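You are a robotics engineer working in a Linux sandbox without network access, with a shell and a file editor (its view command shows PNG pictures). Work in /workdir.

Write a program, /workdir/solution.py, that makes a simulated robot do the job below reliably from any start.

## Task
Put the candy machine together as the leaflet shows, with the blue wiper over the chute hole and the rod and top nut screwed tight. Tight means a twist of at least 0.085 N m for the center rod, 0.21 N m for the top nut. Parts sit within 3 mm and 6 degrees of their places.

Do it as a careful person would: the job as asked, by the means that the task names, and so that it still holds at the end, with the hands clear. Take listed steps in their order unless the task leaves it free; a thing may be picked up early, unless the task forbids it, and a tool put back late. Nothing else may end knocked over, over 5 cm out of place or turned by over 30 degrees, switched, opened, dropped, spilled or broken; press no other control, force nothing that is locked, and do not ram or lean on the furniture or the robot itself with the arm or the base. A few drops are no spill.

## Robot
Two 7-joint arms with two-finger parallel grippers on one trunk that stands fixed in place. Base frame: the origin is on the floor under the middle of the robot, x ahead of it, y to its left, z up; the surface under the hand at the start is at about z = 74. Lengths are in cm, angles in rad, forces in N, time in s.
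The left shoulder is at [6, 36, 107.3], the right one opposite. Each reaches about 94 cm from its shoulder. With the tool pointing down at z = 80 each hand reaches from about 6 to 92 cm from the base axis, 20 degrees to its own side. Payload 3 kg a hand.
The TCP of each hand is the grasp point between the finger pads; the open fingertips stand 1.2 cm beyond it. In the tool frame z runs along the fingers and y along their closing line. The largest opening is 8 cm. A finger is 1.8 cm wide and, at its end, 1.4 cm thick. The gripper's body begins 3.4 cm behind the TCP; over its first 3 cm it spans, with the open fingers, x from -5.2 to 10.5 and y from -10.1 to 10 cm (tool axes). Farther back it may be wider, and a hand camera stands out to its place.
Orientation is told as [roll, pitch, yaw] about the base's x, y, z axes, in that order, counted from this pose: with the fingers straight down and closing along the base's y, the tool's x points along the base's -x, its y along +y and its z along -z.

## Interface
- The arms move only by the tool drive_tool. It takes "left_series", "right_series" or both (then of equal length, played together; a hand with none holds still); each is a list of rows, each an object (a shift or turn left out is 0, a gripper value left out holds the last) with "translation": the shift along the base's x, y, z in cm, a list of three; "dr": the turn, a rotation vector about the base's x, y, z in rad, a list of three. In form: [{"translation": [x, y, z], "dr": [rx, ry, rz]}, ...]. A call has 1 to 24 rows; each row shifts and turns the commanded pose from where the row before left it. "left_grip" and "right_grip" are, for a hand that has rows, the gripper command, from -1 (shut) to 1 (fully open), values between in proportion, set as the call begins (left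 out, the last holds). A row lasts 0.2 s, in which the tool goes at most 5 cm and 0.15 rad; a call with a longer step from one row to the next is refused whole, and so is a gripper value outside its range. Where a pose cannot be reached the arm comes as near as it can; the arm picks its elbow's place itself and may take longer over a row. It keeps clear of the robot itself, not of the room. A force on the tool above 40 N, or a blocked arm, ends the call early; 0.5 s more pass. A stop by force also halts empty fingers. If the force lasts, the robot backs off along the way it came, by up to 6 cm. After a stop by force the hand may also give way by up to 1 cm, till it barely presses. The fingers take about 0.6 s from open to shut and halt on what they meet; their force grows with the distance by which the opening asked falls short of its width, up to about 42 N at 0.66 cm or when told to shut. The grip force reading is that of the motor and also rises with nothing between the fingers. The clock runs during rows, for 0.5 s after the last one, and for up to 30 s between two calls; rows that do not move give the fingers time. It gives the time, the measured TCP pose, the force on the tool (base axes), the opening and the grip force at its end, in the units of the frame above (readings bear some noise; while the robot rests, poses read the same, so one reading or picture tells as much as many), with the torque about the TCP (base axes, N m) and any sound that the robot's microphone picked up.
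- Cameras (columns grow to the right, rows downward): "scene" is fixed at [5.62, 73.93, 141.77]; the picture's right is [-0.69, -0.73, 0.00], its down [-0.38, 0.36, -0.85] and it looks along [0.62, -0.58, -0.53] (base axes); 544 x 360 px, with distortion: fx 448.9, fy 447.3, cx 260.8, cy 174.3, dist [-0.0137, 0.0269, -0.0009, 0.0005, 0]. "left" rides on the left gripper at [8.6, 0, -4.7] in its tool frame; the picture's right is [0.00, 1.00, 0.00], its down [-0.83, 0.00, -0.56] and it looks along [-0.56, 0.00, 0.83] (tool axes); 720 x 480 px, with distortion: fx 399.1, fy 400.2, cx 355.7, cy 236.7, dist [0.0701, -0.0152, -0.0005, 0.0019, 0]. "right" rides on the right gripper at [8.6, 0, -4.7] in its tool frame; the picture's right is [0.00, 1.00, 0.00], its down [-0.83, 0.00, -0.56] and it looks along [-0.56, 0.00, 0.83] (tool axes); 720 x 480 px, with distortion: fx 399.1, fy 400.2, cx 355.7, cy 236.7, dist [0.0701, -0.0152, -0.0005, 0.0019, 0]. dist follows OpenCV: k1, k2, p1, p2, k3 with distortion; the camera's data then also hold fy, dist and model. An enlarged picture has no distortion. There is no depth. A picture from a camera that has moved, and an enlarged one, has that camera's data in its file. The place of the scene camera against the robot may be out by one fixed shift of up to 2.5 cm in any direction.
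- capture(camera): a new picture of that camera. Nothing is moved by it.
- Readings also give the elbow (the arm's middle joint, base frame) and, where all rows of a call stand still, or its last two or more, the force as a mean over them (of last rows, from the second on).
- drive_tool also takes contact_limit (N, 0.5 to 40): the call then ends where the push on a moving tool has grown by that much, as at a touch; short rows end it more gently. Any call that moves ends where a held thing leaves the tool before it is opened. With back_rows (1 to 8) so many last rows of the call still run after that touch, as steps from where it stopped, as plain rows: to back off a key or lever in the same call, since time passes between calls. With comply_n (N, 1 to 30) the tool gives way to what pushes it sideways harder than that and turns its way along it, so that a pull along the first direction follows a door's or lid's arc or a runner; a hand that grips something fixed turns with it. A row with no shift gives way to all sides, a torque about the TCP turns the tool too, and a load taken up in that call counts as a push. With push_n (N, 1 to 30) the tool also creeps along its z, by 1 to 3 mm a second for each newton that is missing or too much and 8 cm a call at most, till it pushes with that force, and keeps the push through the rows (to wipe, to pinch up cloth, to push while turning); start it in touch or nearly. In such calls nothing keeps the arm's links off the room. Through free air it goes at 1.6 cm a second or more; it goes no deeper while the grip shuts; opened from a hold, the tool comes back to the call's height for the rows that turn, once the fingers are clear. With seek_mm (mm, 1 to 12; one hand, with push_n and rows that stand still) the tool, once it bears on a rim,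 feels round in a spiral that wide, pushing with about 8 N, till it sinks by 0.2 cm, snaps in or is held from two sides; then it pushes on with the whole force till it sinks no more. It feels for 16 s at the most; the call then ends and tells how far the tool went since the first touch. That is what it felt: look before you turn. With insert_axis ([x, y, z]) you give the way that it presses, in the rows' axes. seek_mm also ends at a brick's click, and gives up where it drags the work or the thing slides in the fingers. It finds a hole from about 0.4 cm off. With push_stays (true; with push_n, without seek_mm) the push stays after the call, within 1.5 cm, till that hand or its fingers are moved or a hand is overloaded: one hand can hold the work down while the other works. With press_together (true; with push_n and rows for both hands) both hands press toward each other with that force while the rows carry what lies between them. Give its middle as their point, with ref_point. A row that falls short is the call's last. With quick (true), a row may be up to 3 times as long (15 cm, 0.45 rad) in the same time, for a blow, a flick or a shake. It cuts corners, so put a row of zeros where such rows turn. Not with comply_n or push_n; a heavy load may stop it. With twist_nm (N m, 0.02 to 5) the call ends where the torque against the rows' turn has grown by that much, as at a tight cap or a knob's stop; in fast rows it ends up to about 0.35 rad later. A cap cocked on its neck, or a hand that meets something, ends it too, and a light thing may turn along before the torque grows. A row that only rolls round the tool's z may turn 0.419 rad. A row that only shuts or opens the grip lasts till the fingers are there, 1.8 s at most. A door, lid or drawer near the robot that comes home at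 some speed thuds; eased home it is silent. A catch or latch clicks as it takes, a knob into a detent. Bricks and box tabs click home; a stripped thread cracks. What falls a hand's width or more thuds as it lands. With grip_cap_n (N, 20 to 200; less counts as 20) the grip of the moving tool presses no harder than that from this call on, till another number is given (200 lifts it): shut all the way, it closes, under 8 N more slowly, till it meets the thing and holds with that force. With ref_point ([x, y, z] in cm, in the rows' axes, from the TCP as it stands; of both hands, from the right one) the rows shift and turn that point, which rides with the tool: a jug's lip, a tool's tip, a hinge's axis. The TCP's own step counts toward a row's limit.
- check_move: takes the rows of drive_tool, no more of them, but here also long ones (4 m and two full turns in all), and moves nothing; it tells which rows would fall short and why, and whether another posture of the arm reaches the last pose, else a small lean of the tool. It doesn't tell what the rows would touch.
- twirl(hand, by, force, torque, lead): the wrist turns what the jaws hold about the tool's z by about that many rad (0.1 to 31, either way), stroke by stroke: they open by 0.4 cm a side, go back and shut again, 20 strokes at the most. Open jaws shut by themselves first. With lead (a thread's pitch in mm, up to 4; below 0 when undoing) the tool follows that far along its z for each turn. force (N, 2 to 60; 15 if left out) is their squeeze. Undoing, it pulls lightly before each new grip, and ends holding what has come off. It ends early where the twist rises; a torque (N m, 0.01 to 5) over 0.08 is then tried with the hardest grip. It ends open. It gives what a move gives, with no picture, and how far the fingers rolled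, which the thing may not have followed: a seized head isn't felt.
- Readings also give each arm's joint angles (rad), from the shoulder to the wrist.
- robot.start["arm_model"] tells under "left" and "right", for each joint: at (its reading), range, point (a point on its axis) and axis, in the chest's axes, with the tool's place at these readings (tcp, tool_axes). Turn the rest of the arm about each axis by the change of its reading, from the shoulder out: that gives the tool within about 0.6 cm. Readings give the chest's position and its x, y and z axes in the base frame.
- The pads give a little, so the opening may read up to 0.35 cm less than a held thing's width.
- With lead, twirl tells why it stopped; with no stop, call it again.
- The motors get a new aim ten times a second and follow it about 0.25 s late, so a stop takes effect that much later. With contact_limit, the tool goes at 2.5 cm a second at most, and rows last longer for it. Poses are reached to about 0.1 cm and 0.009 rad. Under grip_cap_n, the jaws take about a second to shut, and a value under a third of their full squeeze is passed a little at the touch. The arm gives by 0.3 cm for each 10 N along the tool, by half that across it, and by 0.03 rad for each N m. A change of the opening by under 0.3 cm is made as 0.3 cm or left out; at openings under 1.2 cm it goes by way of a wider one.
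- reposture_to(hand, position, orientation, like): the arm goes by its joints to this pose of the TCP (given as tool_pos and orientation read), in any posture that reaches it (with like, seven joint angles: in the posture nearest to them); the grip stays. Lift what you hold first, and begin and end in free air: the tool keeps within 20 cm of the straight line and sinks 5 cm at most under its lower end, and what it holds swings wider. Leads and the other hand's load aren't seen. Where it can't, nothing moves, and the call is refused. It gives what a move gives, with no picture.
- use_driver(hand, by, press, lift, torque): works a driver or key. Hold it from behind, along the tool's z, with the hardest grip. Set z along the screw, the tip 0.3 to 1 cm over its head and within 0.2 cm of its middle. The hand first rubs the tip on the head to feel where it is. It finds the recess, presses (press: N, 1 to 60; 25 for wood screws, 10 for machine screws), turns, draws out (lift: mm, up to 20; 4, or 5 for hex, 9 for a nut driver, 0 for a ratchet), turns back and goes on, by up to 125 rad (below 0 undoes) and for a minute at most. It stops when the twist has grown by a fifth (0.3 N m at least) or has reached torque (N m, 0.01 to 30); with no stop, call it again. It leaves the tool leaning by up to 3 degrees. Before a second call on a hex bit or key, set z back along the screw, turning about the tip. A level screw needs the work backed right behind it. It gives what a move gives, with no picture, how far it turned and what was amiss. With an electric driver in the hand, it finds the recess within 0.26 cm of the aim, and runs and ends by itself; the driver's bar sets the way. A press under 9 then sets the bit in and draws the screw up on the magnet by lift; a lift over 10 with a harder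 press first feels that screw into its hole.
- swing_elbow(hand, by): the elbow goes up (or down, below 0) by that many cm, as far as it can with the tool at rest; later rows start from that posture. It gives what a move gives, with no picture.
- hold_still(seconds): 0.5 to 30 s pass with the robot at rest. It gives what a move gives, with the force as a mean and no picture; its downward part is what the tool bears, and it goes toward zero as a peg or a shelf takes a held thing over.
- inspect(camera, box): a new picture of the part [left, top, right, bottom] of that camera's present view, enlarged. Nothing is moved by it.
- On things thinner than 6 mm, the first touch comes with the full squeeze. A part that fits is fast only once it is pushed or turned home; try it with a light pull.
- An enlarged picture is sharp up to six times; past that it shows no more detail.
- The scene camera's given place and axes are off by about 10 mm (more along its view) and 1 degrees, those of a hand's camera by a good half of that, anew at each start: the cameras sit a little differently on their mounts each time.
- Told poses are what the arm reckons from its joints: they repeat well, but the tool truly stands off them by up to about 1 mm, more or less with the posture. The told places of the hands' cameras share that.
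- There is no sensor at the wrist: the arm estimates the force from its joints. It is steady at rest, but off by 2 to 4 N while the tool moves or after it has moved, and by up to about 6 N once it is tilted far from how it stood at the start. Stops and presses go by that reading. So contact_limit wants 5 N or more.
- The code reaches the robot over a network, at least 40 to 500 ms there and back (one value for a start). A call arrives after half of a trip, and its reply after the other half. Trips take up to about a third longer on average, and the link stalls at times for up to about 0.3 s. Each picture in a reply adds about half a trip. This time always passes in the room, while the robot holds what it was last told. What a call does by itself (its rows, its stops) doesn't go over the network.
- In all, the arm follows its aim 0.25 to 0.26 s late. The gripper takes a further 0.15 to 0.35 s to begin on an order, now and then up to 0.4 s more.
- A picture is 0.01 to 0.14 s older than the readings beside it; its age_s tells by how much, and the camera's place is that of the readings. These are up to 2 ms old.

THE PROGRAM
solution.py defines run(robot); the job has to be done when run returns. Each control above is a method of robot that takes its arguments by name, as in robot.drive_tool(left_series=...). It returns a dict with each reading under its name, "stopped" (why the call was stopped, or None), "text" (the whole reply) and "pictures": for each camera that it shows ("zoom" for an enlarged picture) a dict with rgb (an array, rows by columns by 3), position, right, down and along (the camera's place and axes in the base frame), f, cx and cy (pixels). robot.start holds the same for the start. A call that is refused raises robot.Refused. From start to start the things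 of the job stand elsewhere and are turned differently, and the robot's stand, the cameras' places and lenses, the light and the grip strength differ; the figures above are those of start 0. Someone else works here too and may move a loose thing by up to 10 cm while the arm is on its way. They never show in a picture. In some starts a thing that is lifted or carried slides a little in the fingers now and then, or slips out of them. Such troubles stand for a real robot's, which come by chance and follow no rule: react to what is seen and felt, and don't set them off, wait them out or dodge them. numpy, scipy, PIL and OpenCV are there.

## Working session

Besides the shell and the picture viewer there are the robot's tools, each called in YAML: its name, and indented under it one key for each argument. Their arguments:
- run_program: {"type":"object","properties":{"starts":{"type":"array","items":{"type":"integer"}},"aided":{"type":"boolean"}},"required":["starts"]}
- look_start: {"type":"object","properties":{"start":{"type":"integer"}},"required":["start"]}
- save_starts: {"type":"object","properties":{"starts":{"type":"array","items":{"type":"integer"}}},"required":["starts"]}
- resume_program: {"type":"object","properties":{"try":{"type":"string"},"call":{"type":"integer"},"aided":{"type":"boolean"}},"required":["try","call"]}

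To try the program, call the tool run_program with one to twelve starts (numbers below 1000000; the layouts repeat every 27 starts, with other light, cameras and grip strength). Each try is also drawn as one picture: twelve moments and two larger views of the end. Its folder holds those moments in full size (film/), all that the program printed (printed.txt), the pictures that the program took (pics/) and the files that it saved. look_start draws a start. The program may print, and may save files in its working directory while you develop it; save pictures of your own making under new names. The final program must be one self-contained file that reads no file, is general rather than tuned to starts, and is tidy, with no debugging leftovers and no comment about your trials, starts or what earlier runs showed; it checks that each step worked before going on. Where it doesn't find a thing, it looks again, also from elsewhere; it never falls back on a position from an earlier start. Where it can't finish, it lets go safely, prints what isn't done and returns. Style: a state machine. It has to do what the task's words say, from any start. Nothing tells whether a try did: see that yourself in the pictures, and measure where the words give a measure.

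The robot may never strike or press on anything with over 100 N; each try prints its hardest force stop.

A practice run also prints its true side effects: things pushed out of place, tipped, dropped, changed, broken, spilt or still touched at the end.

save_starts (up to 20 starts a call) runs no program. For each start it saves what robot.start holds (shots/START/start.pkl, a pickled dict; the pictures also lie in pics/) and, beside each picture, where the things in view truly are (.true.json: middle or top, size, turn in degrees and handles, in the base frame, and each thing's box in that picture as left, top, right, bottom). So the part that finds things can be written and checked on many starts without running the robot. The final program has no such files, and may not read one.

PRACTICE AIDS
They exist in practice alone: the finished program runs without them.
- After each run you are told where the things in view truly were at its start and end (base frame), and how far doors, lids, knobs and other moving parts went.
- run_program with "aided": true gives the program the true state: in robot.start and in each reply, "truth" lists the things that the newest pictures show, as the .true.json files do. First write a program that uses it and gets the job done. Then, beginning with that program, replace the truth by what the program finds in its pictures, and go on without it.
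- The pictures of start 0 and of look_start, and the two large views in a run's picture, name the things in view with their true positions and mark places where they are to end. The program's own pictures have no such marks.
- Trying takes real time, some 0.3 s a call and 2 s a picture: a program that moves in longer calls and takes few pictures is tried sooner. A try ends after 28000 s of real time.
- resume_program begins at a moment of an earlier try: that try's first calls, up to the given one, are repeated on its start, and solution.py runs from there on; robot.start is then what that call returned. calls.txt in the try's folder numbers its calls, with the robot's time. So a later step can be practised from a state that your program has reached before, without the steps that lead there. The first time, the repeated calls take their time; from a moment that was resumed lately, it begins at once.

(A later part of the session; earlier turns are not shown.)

```bash
cd /workdir; cat src/e_room.py
```

```text
# ---------------------------------------------------------------- the parts and the room that things take up

class Solid:
    """A box, or with two half sizes a cylinder or a ring, that tells how far points are from it."""
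    ring = 0.0

    def __init__(self, T, half, corners, rounding=0.0, ring=0.0):
        self.into, self.half, self.rounding, self.ring = inverse(T), np.array(half) - rounding, rounding, ring
        self.corners = apply(T, corners)

    def distance(self, points):
        local = abs(apply(self.into, points))
        if len(self.half) == 2:
            local = np.stack([abs(np.hypot(local[..., 0], local[..., 1]) - self.ring), local[..., 2]], -1)
        beyond = local - self.half
        return norm(np.maximum(beyond, 0), axis=-1) + np.minimum(beyond.max(-1), 0) - self.rounding


def drum(T, radius, z0, z1, rounding=0.0):
    half = (z1 - z0) / 2
    corners = [hoop(radius - rounding * (1 - np.cos(a)), side * (half - rounding * (1 - np.sin(a))), 0.5)
               for side in (-1, 1) for a in (0, 0.5, 1)]
    return Solid(T @ lift(z0 + half), (radius, half), np.concatenate(corners), rounding)


def tube(T, inner, outer, z0, z1):
    half = (z1 - z0) / 2
    return Solid(T @ lift(z0 + half), ((outer - inner) / 2, half), np.r_[hoop(outer, -half), hoop(outer, half)],
                 ring=(outer + inner) / 2)


def block(T, x0, x1, y0, y1, z0, z1):
    low, high = np.array([x0, y0, z0]), np.array([x1, y1, z1])
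    half = (high - low) / 2
    return Solid(T @ pose(low + half), half, half * list(itertools.product((-1, 1), repeat=3)))


def grid(x0, x1, y0, y1, z0, z1, spacing=1.4):
    """Points on the faces of a box."""
    axes = [np.linspace(a, b, int(np.ceil(abs(b - a) / spacing)) + 1) for a, b in ((x0, x1), (y0, y1), (z0, z1))]
    points = np.array(list(itertools.product(*axes)))
    return points[(np.isclose(points, [x0, y0, z0]) | np.isclose(points, [x1, y1, z1])).any(1)]


def hoop(radius, z, spacing=1.5):
    corners = polygon(radius, max(6, int(2 * np.pi * radius / spacing)))
    return np.c_[corners, np.full(len(corners), z)]


HAND_BODY = np.concatenate([
    grid(-2, 2, -9.8, 9.8, -3.4, -3.4), grid(-2.7, 2.7, -10.3, 10.3, -6.5, -6.5, 1.8),
    grid(-3.2, 3.2, -10.3, 10.3, -10.5, -10.5, 3.3), grid(-5.2, -3, -1.7, 1.7, -8, -4.1, 2.0),
    [(x, y, z) for x, z in ((9.6, -4.6), (10.9, -6.4), (8.7, -8), (7.3, -6), (5, -7.5)) for y in (-1.3, 1.3)],
    grid(-3.2, 3.2, -9, -9, -15, -11, 3.3),
    hoop(4.5, -11, 2.5), hoop(4.6, -16, 3), hoop(5.5, -21, 3), hoop(5.5, -27, 3)])


def finger_points(width):
    one = np.concatenate([grid(-0.87, 0.87, 0, 1.4, 1.22, 1.22, 0.9), grid(-1, 1, 1.5, 1.5, -0.5, -0.5),
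                          grid(-1.05, 1.05, 2.6, 2.6, -2.4, -2.4)]) + [0, width / 2, 0]
    return np.r_[one, one * [1, -1, 1]]


def body_solids(tool):
    return [block(tool, -2.2, 2.2, -10, 10, -7, -3.4), block(tool, -3.2, 3.2, -10.3, 10.3, -15, -6),
            block(tool, -5.2, 10.9, -1.7, 1.7, -8, -4.1), drum(tool, 5.5, -28, -10)]


def finger_solids(tool, width):
    return [block(tool, -1, 1, *sorted(side * np.array([width / 2, width / 2 + thickness])), z0, z1)
            for side in (-1, 1) for thickness, z0, z1 in ((1.5, -1.2, 1.22), (2.6, -3.4, -1.2))]


def distance_to(solids, points):
    """How far sets of points stay from all of the solids."""
    return np.min([solid.distance(points).min(-1) for solid in solids], 0)


Patch = namedtuple('Patch', 'colour radius height marks')
Grip = namedtuple('Grip', 'width z force')
Thread = namedtuple('Thread', 'length twist squeeze')
THREAD_PITCH = 0.1
RECOGNISED = 0.58


@dataclass(eq=False)
class Part:
    """What is known of a part beforehand, and where it was last seen.

    patch: the spot of colour that it shows, with the points of its own at which
    that may be centred. drums: the room that it takes up.
    seat: its place in the machine's frame. turns: how many like positions it has
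    in a full turn, 0 if it is round. stops: the heights at which it is held still
    and looked at on its way down. gate: the height at which its close fit begins.
    thread: how far it is screwed down, the twist (N m) that counts as tight, and a
    squeeze at which the pads slip a little above that. under: the grip for when it
    has fallen over. lying: the patch that it shows then, if that is another.
    """
    name: str
    shape: Shape
    patch: Patch
    drums: list
    grip: Grip
    seat: np.ndarray
    turns: int
    stops: tuple
    gate: float
    thread: Thread = None
    under: Grip = None
    lying: Patch = None
    pose: np.ndarray = None
    placed: bool = False
    tight: bool = False

    def done(self):
        return self.placed and (self.tight or not self.thread)

    def note(self, fit):
        """Takes a fit for the part's pose if it is good enough, and tells whether it was."""
        if fit.support > RECOGNISED:
            self.pose = fit.pose
        return fit.support > RECOGNISED

    def on_post(self):
        return self.seat[0, 3] == 0

    def grip_now(self):
        return self.under if self.under and lean_of(self.pose) > rad(70) else self.grip

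    def mark(self):
        return apply(self.pose, self.patch.marks[0])

    def solids(self):
        return [drum(self.pose, *size) for size in self.drums]

    def points(self):
        return np.concatenate([hoop(radius, z) for radius, z0, z1, *_ in self.drums
                               for z in np.linspace(max(z0, 0), z1, int((z1 - z0) / 3) + 2)])

    def middle(self):
        return apply(self.pose, self.shape.middle)

    def lowest(self):
        return apply(self.pose, self.points())[:, 2].min()

    def size(self):
        return max(2 * self.shape.radius, self.shape.height)


def list_parts():
    """The parts in the leaflet's order."""
    steel = (-0.18, 0.44, -0.05)
    return [
        Part('gear', gear_shape(), Patch((-0.16, 0.44, -1.5), 2.3, 1.6, [0.9 * UP]), [(2.45, 0, 0.8), (1.3, 0, 2.8)],
             Grip(2.2, 3.1, 40), lift(7.0), 6, (17.0,), SQUARE_Z, under=Grip(4.9, -0.35, 30)),
        Part('wheel', wheel_shape(), Patch((-0.18, 0.45, 0.3), 4.3, 1.8, [1.1 * UP]), [(4.4, 0, 1.1), (1.86, 0, 2.4)],
             Grip(3.34, 2.7, 40), lift(7.8), 6, (17.0,), 9.8),
        Part('wiper', wiper_shape(), Patch((-0.82, 0.92, -0.47), 2.6, 1.1, [(2.2, 0, 0.4)]), [(4.4, 0, 0.25), (1.3, 0, 1.7)],
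             Grip(2.6, 1.9, 40), lift(10.2), 1, (17.0,), SQUARE_Z),
        Part('rod', rod_shape(), Patch(steel, 0.5, 10.0, [9.3 * UP]), [(0.7, 0, 8.6), (0.3, 0, 10.9)],
             Grip(1.4, 7.9, 40), lift(SQUARE_Z), 0, (16.0,), POST_Z, Thread(0.6, 0.085, 22), Grip(1.4, 2.4, 40),
             Patch(steel, 0.7, 1.2, np.outer([1, 3.2, 5.4, 7.6], UP))),
        Part('globe', globe_shape(), Patch((-0.12, 0.23, 0.0), 6.3, 5.7, [5 * UP]), [(6.6, -1.3, 10.1, 5.6), (2.7, 9, 11.15)],
             Grip(5.4, 11.3, 25), lift(LEDGE_Z), 0, (25.5, 12.5), RIM_Z),
        Part('lid', lid_shape(), Patch((0.84, 0.29, -1.0), 2.8, 2.0, [1.3 * UP]), [(2.9, 0, 1.6)],
             Grip(5.8, 1.8, 25), lift(20.1), 0, (26.5,), 22.8, under=Grip(5.8, 0.25, 25)),
        Part('nut', nut_shape(), Patch(steel, 1.3, 2.1, [1.4 * UP]), [(1.4, 0, 2.3)],
             Grip(2.8, 1.85, 40), lift(21.7), 0, (25.5,), 22.8, Thread(0.6, 0.21, 28), Grip(2.8, 0.35, 40)),
        Part('dish', dish_shape(), Patch(steel, 2.6, 2.4, [1.7 * UP]), [(2.7, 0, 2.0)],
             Grip(5.4, 2.3, 20), pose([SEAT_X, 0, 0.95]), 0, (7.5,), 1.3, under=Grip(4.2, -0.5, 20))]


BOARD_Z = 0.9
AMPLE = 3.0
BATCH = 300


def carried(poses, points):
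    return points @ np.swapaxes(poses[..., :3, :3], -1, -2) + poses[..., None, :3, 3]


class Room:
    """Where the machine, the leaflet and the parts are."""

    def __init__(self):
        self.machine = self.frame = None
        self.leaflet = []
        self.parts = list_parts()
        self.extras = []
        self.bounds = (-25.0, 20.0, -56.0, 56.0)

    @property
    def table(self):
        return self.machine[2, 3]

    def part(self, name):
        return next(part for part in self.parts if part.name == name)

    def put_machine(self, T):
        """Notes where the base stands; what sits in it goes along."""
        for part in self.parts:
            if part.placed:
                part.pose = T @ inverse(self.machine) @ part.pose
        self.machine = T

    def seat_error(self, part):
        """How far a part is from its seat: aside, above, and in angle."""
        off = inverse(self.machine @ part.seat) @ part.pose
        twist = abs(wrap(bearing(off[:3, 0]), 2 * np.pi / part.turns)) if part.turns else 0.0
        x, y, above = apply(off, part.shape.middle) - part.shape.middle
        return np.hypot(x, y), above, max(lean_of(off), twist)

    def judge(self, part):
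        """Notes whether a part is in its seat, or on its thread; the wheel's seat is turned as the gear is."""
        aside, above, angle = self.seat_error(part)
        part.placed = aside < 0.28 and angle < rad(5) and above < (part.thread.length + 0.4 if part.thread else 0.25)
        part.tight = part.tight and part.placed and above < 0.2
        if part.placed and part.name == 'gear':
            wheel = self.part('wheel')
            wheel.seat = pose(wheel.seat[:3, 3]) @ spin(bearing((inverse(self.machine) @ part.pose)[:3, 0]))

    def over_well(self, T):
        return norm((T - self.machine)[:2, 3]) < 5

    def let_fall(self, part):
        """Notes that a part which nothing holds has come down, onto the table or towards its seat."""
        ground = self.table + (part.seat[2, 3] if self.over_well(part.pose) else BOARD_Z)
        part.pose = shifted(part.pose, min(ground - part.lowest(), 0) * UP)

    def due(self, part):
        return all(other.done() for other in self.parts[:self.parts.index(part)])

    def before(self, part):
        """The room as it will be when all that comes before a part is in its seat."""
        room = copy.copy(self)
        count = self.parts.index(part)
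        room.parts = [replace(other, pose=self.machine @ other.seat) for other in self.parts[:count]] + self.parts[count:]
        return room

    def with_hand(self, hand):
        """The room with a hand and its load standing in it."""
        room = copy.copy(self)
        room.extras = [*self.extras, *body_solids(hand.pose), *finger_solids(hand.pose, hand.width)]
        if hand.load:
            room.extras += replace(hand.load, pose=hand.held_pose()).solids()
        return room

    def put_leaflet(self, T, half_width):
        leaning = T @ pose(rotation=turn([0, -LEAFLET_LEAN, 0]))
        self.leaflet = [block(leaning, -1.5, 0.1, -half_width, half_width, 0, 30.3),
                        block(T, -15.5, -7, -half_width, half_width, 0, 12), block(T, -7, -3, -half_width, half_width, 0, 5)]

    def put_table(self, T):
        """Notes the frame in which the table's bounds are told; till the leaflet is seen, all behind the base counts as it."""
        self.frame = levelled(T)
        self.put_leaflet(self.frame @ pose([-9, 0, 0]), 40)

    def solids(self, without=None):
        T = self.machine
        solids = [drum(T, 6.2, 0, 1.0), drum(T, 5.8, 0, FLOOR_Z), tube(T, 4.6, 5.8, 0, RIM_Z), drum(T, 0.5, 0, POST_Z),
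                  block(T, 0, 12.8, -3.4, 3.4, 0, 1.3), block(T, 0, 6.45, -1.7, 1.7, 0, 5.5),
                  block(T, -2.2, 2.2, 0, 7.6, 2.7, 5.4), *self.leaflet, *self.extras]
        for part in self.parts:
            if part is not without and part.pose is not None:
                solids += part.solids()
        return solids

    def walls(self):
        """Whatever lies behind the table and beside it counts as a wall."""
        back, front, left, right = self.bounds
        return [block(self.frame, *ground, 0, 100) for ground in (
            (back - 40, back, left, right), (back, front, left - 40, left), (back, front, right, right + 40))]

    def clearance(self, poses, points, without=None, floor=BOARD_Z):
        """For each pose, how far the points that ride with it stay from everything."""
        if poses[..., 0, 0].size > BATCH:
            flat = poses.reshape(-1, 4, 4)
            return np.concatenate([self.clearance(flat[first:first + BATCH], points, without, floor)
                                   for first in range(0, len(flat), BATCH)]).reshape(poses.shape[:-2])
        world = carried(poses, points)
        least = np.minimum(world[..., 2].min(-1) - self.table - floor, AMPLE)
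        centres, extent = world.mean(-2), norm(points - points.mean(0), axis=1).max()
        for solid in self.solids(without) + self.walls():
            near = solid.distance(centres) < extent + AMPLE
            least[near] = np.minimum(least[near], solid.distance(world[near]).min(-1))
        return least

    def screens(self, without=None):
        """What may hide a thing from a camera."""
        return [(MACHINE, self.machine)] + [(part.shape, part.pose) for part in self.parts
                                            if part is not without and part.pose is not None]
```

```bash
cd /workdir; cat src/f_plan.py src/g_find.py
```

```text
# ---------------------------------------------------------------- planning

YAWS = rad(np.arange(0, 360, 15))
PITCHES = rad([-50, -40, -35, -30, -20, -10, 0, 10, 20, 30, 40, 50, 57])
STANDOFF = 6.0
RELEASE = 1.2
PINCH = 0.75
CARRY_Z = 13.5
STROKE_STEP = 0.14

Option = namedtuple('Option', 'cost hand tool detail', defaults=[None])


def ranked(options):
    return sorted((option for option in options if np.isfinite(option.cost)), key=lambda option: option.cost)


def penalty(value, least, enough):
    """Nothing from enough on, 1 at least, and endless below that."""
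    return np.where(value < least, np.inf, (np.maximum(enough - value, 0) / (enough - least)) ** 2)


def backed_off(tools, distance=STANDOFF):
    return tools @ lift(-distance)


def arm_cost(hand, poses, leeway=0.0):
    """Grows near the arm's limits, and as the wrist straightens, which makes the elbow wander."""
    return penalty(hand.ease(poses), 0.8 - leeway, 3.5) + (np.maximum(0.6 - hand.posture(poses)[1], 0) / 0.2) ** 2


def lane_cost(hand, room, tools, heights=(), without=None, floor=BOARD_Z, leeway=0.0):
    """The cost of tool poses that are come to along the fingers, and are also raised by the heights."""
    lane = np.array([*(backed_off(tools, share * STANDOFF) for share in (0, 0.5, 1)),
                     *(shifted(tools, height * UP) for height in heights)])
    cost = arm_cost(hand, lane, leeway).max(0)
    fair = np.isfinite(cost)
    cost[fair] += 2 * penalty(room.clearance(lane[:, fair], HAND_BODY, without, floor).min(0), 0.4 - leeway, 1.8)
    return cost


def opening_for(grip):
    return min(grip.width + 1.8, WIDEST)


def finger_room(room, part, tools):
    """How far the open fingers stay from the ground and from other things, and the hand's body from the part."""
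    ground = np.clip(part.lowest() - room.table, 0, BOARD_Z)
    fingers = room.clearance(tools, finger_points(opening_for(part.grip_now())), part, ground - 0.2)
    return np.minimum(fingers, distance_to(part.solids(), carried(tools, HAND_BODY)))


def pick_cost(hand, room, part, tools):
    cost = lane_cost(hand, room, tools, (1.5,), part) + 0.1 * abs(hand.posture(tools)[2])
    fair = np.isfinite(cost)
    cost[fair] += penalty(finger_room(room, part, tools[fair]), 0.25, 0.5)
    return cost


def place_cost(hand, room, part, holds, leeway=0.0):
    """The cost of tool poses, given in the part's frame, with the part in its seat."""
    tools = room.machine @ part.seat @ holds
    rise = part.stops[0] - part.seat[2, 3] if part.on_post() else 1.0
    slant = np.arccos(-(tools @ NOMINAL_MOUNT)[..., 2, 2])
    cost = lane_cost(hand, room, tools, (rise / 2, rise), part, 0.0, leeway) + (np.maximum(slant - rad(40), 0) / rad(30)) ** 2
    if not part.on_post():
        lane = np.array([backed_off(tools, distance) for distance in (0, 1.5, 3)])
        cost += 2 * penalty(room.clearance(lane, finger_points(part.grip.width + RELEASE), part, 0.0).min(0), 0.4 - leeway, 1.2)
    return cost


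def seatings(part):
    """The turns about its axis at which a part may be seated, as indices into YAWS."""
    return np.arange(0, len(YAWS), len(YAWS) // (part.turns or len(YAWS)))


def misfit(part, yaws):
    """Endless where the fingers would not close on the flats of a six-sided hub."""
    return np.where((part.turns == 6) & (abs(wrap(yaws, np.pi / 3)) > 0.01), np.inf, 0.0)


def usual_holds(hand, room, part, higher=0.0):
    """Tool poses in a part's frame for each of YAWS and PITCHES, with their costs at the seat and in themselves."""
    holds = np.array([[tool_pose(UP * (part.grip.z + higher), yaw, pitch) for pitch in PITCHES] for yaw in YAWS])
    seated = place_cost(hand, room, part, holds)
    return (holds, np.min([np.roll(seated, -k, 0) for k in seatings(part)], 0),
            (PITCHES / rad(30)) ** 2 + 3 * higher + misfit(part, YAWS)[:, None])


def plan_grasps(hands, room, part):
    """Grasps that suit both where the part lies and its seat, best first."""
    grasps = []
    for hand, higher in itertools.product(hands, (0.0, 0.3, 0.6)):
        if higher and (part.grip.z > 3 or any(grasp.cost < 3 * higher for grasp in grasps)):
            continue
        holds, seated, awkward = usual_holds(hand, room, part, higher)
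        fair = np.isfinite(seated + awkward)
        tools = part.pose @ holds[fair]
        costs = (seated + awkward)[fair] + pick_cost(hand, room, part, tools)
        grasps += [Option(cost, hand, tool) for cost, tool in zip(costs, tools)]
    return ranked(grasps)


def plan_any_grasps(hands, room, part):
    """Grasps that only have to get a part out from where it lies, best first.

    A grasp is told by its yaw, pitch and roll and its shift from the usual place.
    The likeliest ones are varied a few times over, to find a way into a tight spot.
    """
    grip = part.grip_now()
    core = part.pose @ lift(grip.z) @ pose(rotation=turn([np.pi * (grip is part.under), 0, 0])) @ lift(-PINCH)
    steepest = min(0.7 + lean_of(core), 1.7)
    sideways = 2.2 if part.lying and grip is part.under else 0.5
    low, high = np.array([[-7, -steepest, -0.35, -sideways, -0.45, 0], [7, steepest, 0.35, sideways, 0.45, 0.6]])
    chance, grasps = np.random.default_rng(0), []
    for hand in hands:
        ways = chance.uniform(low, high, (2400, 6))
        ways[:800, 2:] = 0
        for width in (0.3, 0.2, 0.1, 0.05):
            if part.turns == 6 and grip is part.grip:
                ways[:, 0] -= wrap(ways[:, 0], np.pi / 3)
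            tools = core @ np.array([tool_pose((0, 0, 0), yaw, pitch) @ pose(rotation=turn([roll, 0, 0])) @ pose((x, y, -PINCH - higher))
                                     for yaw, pitch, roll, x, y, higher in ways])
            awkward = ((ways[:, 1:] / [0.9, 0.2, 0.8 * sideways, 0.5, 0.4]) ** 2).sum(1) + (np.arccos(-tools[:, 2, 2]) / 0.6) ** 2
            _, pitch, roll, x, _, higher = abs(ways.T)
            bite = np.minimum(0.3 + 0.6 * abs(np.cos(pitch)) - higher - grip.width / 2 * roll, 0.8 - x * abs(np.cos(pitch)))
            lane = np.array([tools, backed_off(tools)])
            margin = np.min([hand.ease(lane).min(0) - 0.8, room.clearance(lane, HAND_BODY, part).min(0) - 0.4,
                             4 * (finger_room(room, part, tools) - 0.25), 4 * bite], 0)
            best = np.argsort(0.03 * awkward - np.minimum(margin, 1))[:30]
            costs = awkward[best] + pick_cost(hand, room, part, tools[best]) + penalty(bite[best], 0, 0.3)
            grasps += [Option(cost, hand, tool) for cost, tool in zip(costs, tools[best])]
            ways = np.clip(np.repeat(ways[best], 20, 0) + width * chance.normal(size=(600, 6)) * np.minimum(high, 1), low, high)
    return ranked(grasps)


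def plan_takeovers(giver, taker, room):
    """The taker's poses in the frame of the giver's load that keep the hands apart, best first."""
    part, held = giver.load, inverse(giver.hold)
    holds, seated, costs = usual_holds(taker, room, part)
    if not part.turns:
        holds = spin(wrap(bearing(held[:3, 1]), YAWS[1])) @ holds
    if room.due(part):
        costs = costs + np.minimum(seated, 12)
    lane = np.array([backed_off(holds, distance) for distance in (0, 1, 2.5, STANDOFF)])
    body = carried(lane, HAND_BODY)
    fingers = carried(lane, np.r_[finger_points(part.grip.width), finger_points(opening_for(part.grip))])
    bodies_apart = np.min([distance_to(body_solids(held), body), distance_to(body_solids(held), fingers),
                           distance_to(finger_solids(held, giver.width), body)], (0, 1))
    fingers_apart = distance_to(finger_solids(held, giver.width) + finger_solids(held, giver.width + RELEASE), fingers).min(0)
    costs = costs + 2 * penalty(bodies_apart, 0.8, 2.5) + 2 * penalty(fingers_apart, 0.2, 0.6)
    return ranked(Option(cost, taker, hold) for cost, hold in zip(costs.ravel(), holds.reshape(-1, 4, 4)))


def plan_meetings(giver, taker, room):
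    """Tool poses at which the giver offers its load in front of the trunk, best first; the detail is the taker's."""
    def cost_for(hand, tools):
        return lane_cost(hand, room, tools, floor=4.0) + 0.2 * abs(hand.posture(tools)[2]) + 3 * tools[:, 0, 2] ** 2

    towards = bearing(taker.shoulder - giver.shoulder)
    places = np.array([pose((giver.shoulder + taker.shoulder) / 2 + [ahead, 0, -3], turn_onto(UP, heading(towards + slew)))
                       @ spin(roll) for ahead in (50, 44) for slew in rad([0, -15, 15]) for roll in YAWS])
    offers = places @ inverse(giver.hold)
    offered, meetings = cost_for(giver, offers), []
    for takeover in plan_takeovers(giver, taker, room)[:16]:
        takes = places @ takeover.tool
        costs = takeover.cost + offered + cost_for(taker, takes)
        meetings += [Option(cost, giver, offer, take) for cost, offer, take in zip(costs, offers, takes)]
    return ranked(meetings)


def plan_rests(hand, room, spots):
    """Tool poses that put the load on free spots, as nearly upright as can be, best first. Each spot comes with a cost."""
    part, later = hand.load, room.before(hand.load)
    closing, points = unit(inverse(hand.hold)[:3, 1] * [1, 1, 0]), part.points()
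    for tip in sorted(YAWS, key=lambda tip: 6 * abs(np.sin(tip)) + abs(wrap(tip))):
        stances = np.array([spin(yaw) @ pose(rotation=turn(tip * closing)) @ pose(-part.shape.middle) for yaw in YAWS])
        stances = shifted(stances, (BOARD_Z - apply(stances[0], points)[:, 2].min()) * UP)
        rests = []
        for cost, spot in spots:
            places = shifted(stances, spot)
            tools = hand.tool_for(places)
            costs = cost + lane_cost(hand, later, tools, (3,)) + lane_cost(hand, room, tools, (3,))
            room_round = np.minimum(later.clearance(shifted(places, AMPLE * UP), points, floor=-AMPLE),
                                    room.clearance(places, points, floor=-AMPLE))
            costs[room_round < AMPLE] = np.inf
            rests.append(Option(costs.min(), hand, tools[costs.argmin()]))
        if ranked(rests):
            return ranked(rests)
    return []


def plan_seatings(hand, room):
    """The turns at which a hand can seat its load, best first, as seats in the machine's frame."""
    part = hand.load
    turnings = np.array([spin(yaw) for yaw in YAWS[seatings(part)]])
    costs = place_cost(hand, room, part, turnings @ inverse(hand.hold), leeway=0.35)
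    return ranked(Option(cost, hand, None, seat) for cost, seat in zip(costs, part.seat @ turnings))


def plan_strokes(hands, room, part):
    """Grasps from which a part on the post can be turned clockwise, best first; the detail is by how many steps."""
    strokes = []
    yaws = -np.arange(0, 4 * np.pi, STROKE_STEP)
    axis = pose(apply(part.pose, part.grip.z * UP))
    for hand, pitch in itertools.product(hands, rad([0, -8, -16, -24])):
        tools = axis @ np.array([tool_pose((0, 0, 0), yaw, pitch) for yaw in yaws])
        costs = lane_cost(hand, room, tools, without=part)
        for steps in (24, 18, 13, 9):
            worst = np.lib.stride_tricks.sliding_window_view(costs, steps + 1).max(1)
            strokes.append(Option(worst.min() + (pitch / rad(12)) ** 2 + 48 / steps, hand, tools[worst.argmin()], steps))
    return ranked(strokes)


def plan_route(hand, room, target):
    """Corners of a way to the target that keeps clear of everything, or None."""
    start, points = hand.pose, hand.points()
    ends = np.array([start, target])
    lowest = carried(ends, points)[..., 2].min(1)
    far = norm((target - start)[:2, 3]) > 15
    raised = ends[:, 2, 3] + np.maximum(room.table + CARRY_Z - lowest, 0) * far
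    end_clearance, end_ease = room.clearance(ends, points), hand.ease(ends)
    for rise, pull in sorted(itertools.product((0, 3, 6, 10, 14, 19, 25, 32), (0, 5, 11, 20)),
                             key=lambda way: way[0] + 1.5 * way[1]):
        heights = np.maximum(raised, raised.min() + rise)
        inward = (hand.shoulder - ends[:, :3, 3]) * [1, 1, 0]
        inward = unit(inward) * np.clip(norm(inward, axis=1, keepdims=True) - HOME_REACH, 0, pull)
        corners = [start, *shifted(ends, inward + (heights - ends[:, 2, 3])[:, None] * UP), target]
        path = np.array([T for a, b in itertools.pairwise(corners) for T in hand.way(a, b, 1.5, 0.15)])
        gone = norm((path[:, None, :3, 3] - ends[:, :3, 3]) * [1, 1, 0.1], axis=-1)
        if (hand.ease(path) < min(0.8, end_ease.min() - 0.1)).any():
            continue
        wanted = np.minimum((end_clearance - 0.25 + 0.15 * gone).min(1), 2.0)
        if (room.clearance(path, points) >= wanted).all():
            return corners[1:]
    return None


def plan_views(hands, room, point, distance, slant, unlike=(), part=None):
    """Tool poses whose camera looks at a point, best first; for a part, with nothing in the way.

    slant is the wanted angle of the sight from straight down; unlike holds camera
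    places that the new one should differ from.
    """
    slants = rad(np.arange(0, 71, 10))
    found = []
    for further, hand in itertools.product((0, 6, 14), hands):
        if further and any(view.cost < further / 4 for view in found):
            continue
        tools = np.array([[tool_pose((0, 0, 0), yaw, CAMERA_SLANT - s) for s in slants] for yaw in YAWS])
        cameras = tools @ hand.mount
        back = -cameras[..., :3, 2]
        tools = shifted(tools, point + (distance + further) * back - cameras[..., :3, 3])
        cost = 2 * arm_cost(hand, tools) + ((slants - slant) / rad(20)) ** 2 + further / 4
        cost += 0.25 * abs(hand.posture(tools)[2] - hand.posture(hand.pose)[2])
        cost += 0.01 * norm(tools[..., :3, 3] - hand.pose[:3, 3], axis=-1)
        for eye in unlike:
            cost += 6 * penalty(norm(back - unit(eye - point), axis=-1), 0, 0.7)
        fair = np.isfinite(cost)
        tools, back, cost = tools[fair], back[fair], cost[fair]
        cost += penalty(room.clearance(tools, hand.points(), floor=CARRY_Z - 2), 1.8, 3.0)
        if part is not None:
            sight = point + back[:, None] * np.linspace(3, distance, 14)[:, None]
            cost += 12 * penalty(distance_to(room.solids(part), sight), -2.5, 2.5)
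        found += [Option(c, hand, tool) for c, tool in zip(cost, tools)]
    return ranked(found)


# ---------------------------------------------------------------- finding things by their colour

CELL = 0.25
FLAT, TUMBLED = rad([0, 18, 180, 162]), rad([120, 90, 140, 45])

Sighting = namedtuple('Sighting', 'score point patch')


class Chart:
    """A level grid in some frame, onto which views are laid as if all lay at one height."""

    def __init__(self, frame, x0, x1, y0, y1):
        self.frame = frame
        x, y = np.meshgrid(np.arange(x0, x1, CELL), np.arange(y0, y1, CELL), indexing='ij')
        self.cells = np.stack([x, y, 0 * x], -1)

    def laid(self, view, layer, height):
        """A layer of the view's size as it lies on the grid."""
        pixels = view.project(apply(self.frame @ lift(height), self.cells)).astype(np.float32)
        return cv2.remap(layer.astype(np.float32), pixels, None, cv2.INTER_LINEAR)


def ring_mean(values, inner, outer):
    reach = int(outer / CELL) + 1
    distance = CELL * np.hypot(*np.mgrid[-reach:reach + 1, -reach:reach + 1])
    kernel = ((distance >= inner) & (distance <= outer)).astype(np.float32)
    return cv2.filter2D(values, -1, kernel / kernel.sum(), borderType=cv2.BORDER_CONSTANT)


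def machine_guesses(view, table):
    """Poses of the machine that the red in a view suggests."""
    chart = Chart(lift(table), 15, 105, -85, 85)
    red = np.clip((view.tones[..., 0] - 0.3) / 0.3, 0, 1) * view.free()
    layers = [chart.laid(view, red, z) for z in (0.6, 4.5, 9)]
    score = sum(ring_mean(layer, 0, 5.6) for layer in layers) / 3
    if score.max() < 0.5:
        return []
    centre = chart.cells.reshape(-1, 3)[score.argmax()] + table * UP
    tongue = ring_mean(layers[0], 0, 3.0)
    yaws = bearing(view.eye - centre) + rad(np.arange(-110, 111, 2))
    cells = np.round(((centre + SEAT_X * np.array([heading(yaw) for yaw in yaws])) - chart.cells[0, 0]) / CELL)
    red = tongue[tuple(np.clip(cells[:, :2].astype(int), 0, np.array(tongue.shape) - 1).T)]
    return [pose(centre) @ spin(yaws[np.convolve(red, np.hanning(15), 'same').argmax()])]


def unlike_wood(view):
    return ((view.tones / [0.08, 0.13, 0.5]) ** 2).sum(-1)


def tinted(view, colour):
    """For each pixel, how much more it is like a colour than like wood."""
    colour = np.array(colour)
    off = (((view.tones - colour) / (0.25 * abs(colour) + [0.1, 0.1, 0.4])) ** 2).sum(-1)
    return 1 / (1 + np.exp(np.minimum(off - np.minimum(unlike_wood(view), 7), 30)))


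def table_bounds(room, views):
    """How far the table is seen to reach from the machine, to the first long edge: back, front, left and right."""
    chart = Chart(room.frame, -45, 45, -90, 90)
    frees = [view.free(solid.corners for solid in room.solids()) for view in views]
    seen = sum(chart.laid(view, free, 0) for view, free in zip(views, frees))[..., None]
    tones = sum(chart.laid(view, free[..., None] * view.tones / [0.08, 0.13, 0.3], 0) for view, free in zip(views, frees))
    tones = np.where(seen > 0.5, tones / np.maximum(seen, 0.5), np.nan)
    x, y = chart.cells[:, 0, 0], chart.cells[0, :, 1]
    bounds = []
    for places, lines in ((x, tones[:, abs(y) < 50]), (y, tones[abs(x) < 25].swapaxes(0, 1))):
        steps = norm(np.roll(lines, 3, 0) - np.roll(lines, -3, 0), axis=-1)
        edges = np.array([np.isfinite(line).sum() < 20 or np.nanpercentile(line, 25) > 1 for line in steps])
        for outward in (-1, 1):
            bounds.append(outward * float(abs(places[edges & (outward * places > 16)]).min(initial=places[-1]) + 0.5))
    return tuple(bounds)


def sightings(room, views, part, patch, count=4):
    """Where on the table there is a spot like the patch, likeliest first."""
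    chart, radius, height = Chart(room.frame, *room.bounds), patch.radius, patch.height
    hulls = [solid.corners for solid in room.solids(part)]
    low, high = np.reshape(room.bounds, (2, 2)).T
    total, weight = 0.0, 0.25
    for view in views:
        ground = apply(inverse(room.frame), view.at_height(np.mgrid[:view.size[0], :view.size[1]].T, room.table))
        free = view.free(hulls) * ((ground[..., :2] > low + 0.5) & (ground[..., :2] < high - 0.5)).all(-1)
        tint = tinted(view, patch.colour)
        layers = (tint * free, np.maximum(tint, 0.7 * (unlike_wood(view) > 7)) * free, free)
        tint, alien, free = (chart.laid(view, layer, height) for layer in layers)
        seen = ring_mean(free, 0, radius)
        score = ring_mean(tint, 0, radius) / np.maximum(seen, 0.3)
        for inner, outer, share in ((radius + 0.5, radius + 1.7, 0.7), (radius + 1.7, radius + 5, 0.2)):
            score -= share * ring_mean(alien, inner, outer) / np.maximum(ring_mean(free, inner, outer), 0.3)
        total, weight = total + seen * score, weight + seen
    score, found = total / weight, []
    while len(found) < count and score.max() > 0.1:
        best = chart.cells.reshape(-1, 3)[score.argmax()]
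        found.append(Sighting(float(score.max()), apply(room.frame, best + height * UP), patch))
        score[norm(chart.cells - best, axis=-1) < radius + 2] = 0
    return found


def has_strayed(room, views, part):
    """Whether a part that waits on the table should show in the views and does not."""
    if part.pose is None or part.placed or not any(view.contains(view.project(part.mark()), 40) for view in views):
        return False
    return all(norm((sighting.point - part.mark())[:2]) > 2 for sighting in sightings(room, views, part, part.patch))


def plain_spots(room, views, radius):
    """Places on the table, each with a cost that grows where its colour is uneven, as on a board's edge."""
    chart = Chart(room.frame, *room.bounds)
    frees = [view.free() for view in views]
    seen = sum(chart.laid(view, free, BOARD_Z / 2) for view, free in zip(views, frees))
    tones = sum(chart.laid(view, free[..., None] * view.tones / [0.03, 0.03, 0.08], BOARD_Z / 2)
                for view, free in zip(views, frees)) / np.maximum(seen, 0.5)[..., None]
    uneven = (ring_mean(tones ** 2, 0, radius) - ring_mean(tones, 0, radius) ** 2).sum(-1)
    cost = np.where(ring_mean(seen.clip(max=1), 0, radius + 4) > 0.97, uneven, np.inf)
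    cost[chart.cells[..., 0] < -3] = np.inf
    cells, cost = chart.cells[::12, ::12].reshape(-1, 3), cost[::12, ::12].ravel()
    return [(cost[i], apply(room.frame, cells[i])) for i in cost.argsort()[:80] if np.isfinite(cost[i])]


def resting(room, part, sighting, lean):
    """Poses in which a part may rest at a lean with its patch where that was seen."""
    directions = max(1, round(22 * np.sin(lean)))
    for k, yaw, mark in itertools.product(range(directions), likely_yaws(part)[0], sighting.patch.marks):
        T = pose(rotation=turn(lean * heading(2 * np.pi * k / directions))) @ spin(yaw)
        shift = sighting.point - apply(T, mark)
        rise = room.table + BOARD_Z / 2 - apply(T, part.points())[:, 2].min() - shift[2]
        if abs(rise) < 2.2:
            yield shifted(T, shift + rise * UP)


def likely_yaws(part):
    """The turns about its axis at which to try a part's shape, and the spread round each."""
    yaws = np.arange(12) * np.pi / 6 if part.turns == 1 else [0.0]
    return yaws, np.pi / len(yaws) / part.turns if part.turns else 0.001


def settled(shape, fit, views):
    """A fit with the support that it has when each view may be a little off by itself."""
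    fit = refine(shape, fit.pose, views, (0.15, 0.08))
    alone = [refine(shape, fit.pose, [view], (0.2, 0.12, 0.08), (0.1, 0.1, 0.1, 0.01, 0.01, 0.01)) for view in views]
    return Fit(fit.pose, max(fit.support, np.mean([each.support for each in alone])))


def recognise_leaning(room, part, sighting, views, leans):
    fits = [Fit(pose(sighting.point), 0.0)]
    for lean in leans:
        guesses = list(resting(room, part, sighting, lean))
        spread = (1.0, 1.0, 0.6 if lean in FLAT else 1.1, 0.16, 0.16, likely_yaws(part)[1])
        if guesses:
            fits.append(settled(part.shape, search_among(part.shape, guesses, views, spread), views))
        if fits[-1].support > 0.85 and part.name != 'nut':
            break
    return best_fit(fits)


def recognise(room, part, sighting, views, fallen):
    """The best fit of a part at a sighting: either way up, flat or on an edge, and if it may have fallen, on its side."""
    leans = np.r_[FLAT, TUMBLED] if fallen else FLAT
    fit = recognise_leaning(room, part, sighting, views, leans)
    if fallen and 0.3 < fit.support < 0.72:
        closer = sighting._replace(point=apply(fit.pose, np.mean(sighting.patch.marks, 0)))
        return best_fit([fit, recognise_leaning(room, part, closer, views, leans)])
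    return fit


def recognise_at_seat(room, part, views):
    """The best fit of a part that is in its seat or caught above it."""
    yaws, between = likely_yaws(part)
    guesses = [room.machine @ part.seat @ lift(height) @ spin(yaw) for height in (0.3, 1.5, 2.7, 3.9, 5.1) for yaw in yaws]
    return settled(part.shape, search_among(part.shape, guesses, views, (0.7, 0.7, 0.7, 0.2, 0.2, between)), views)
```

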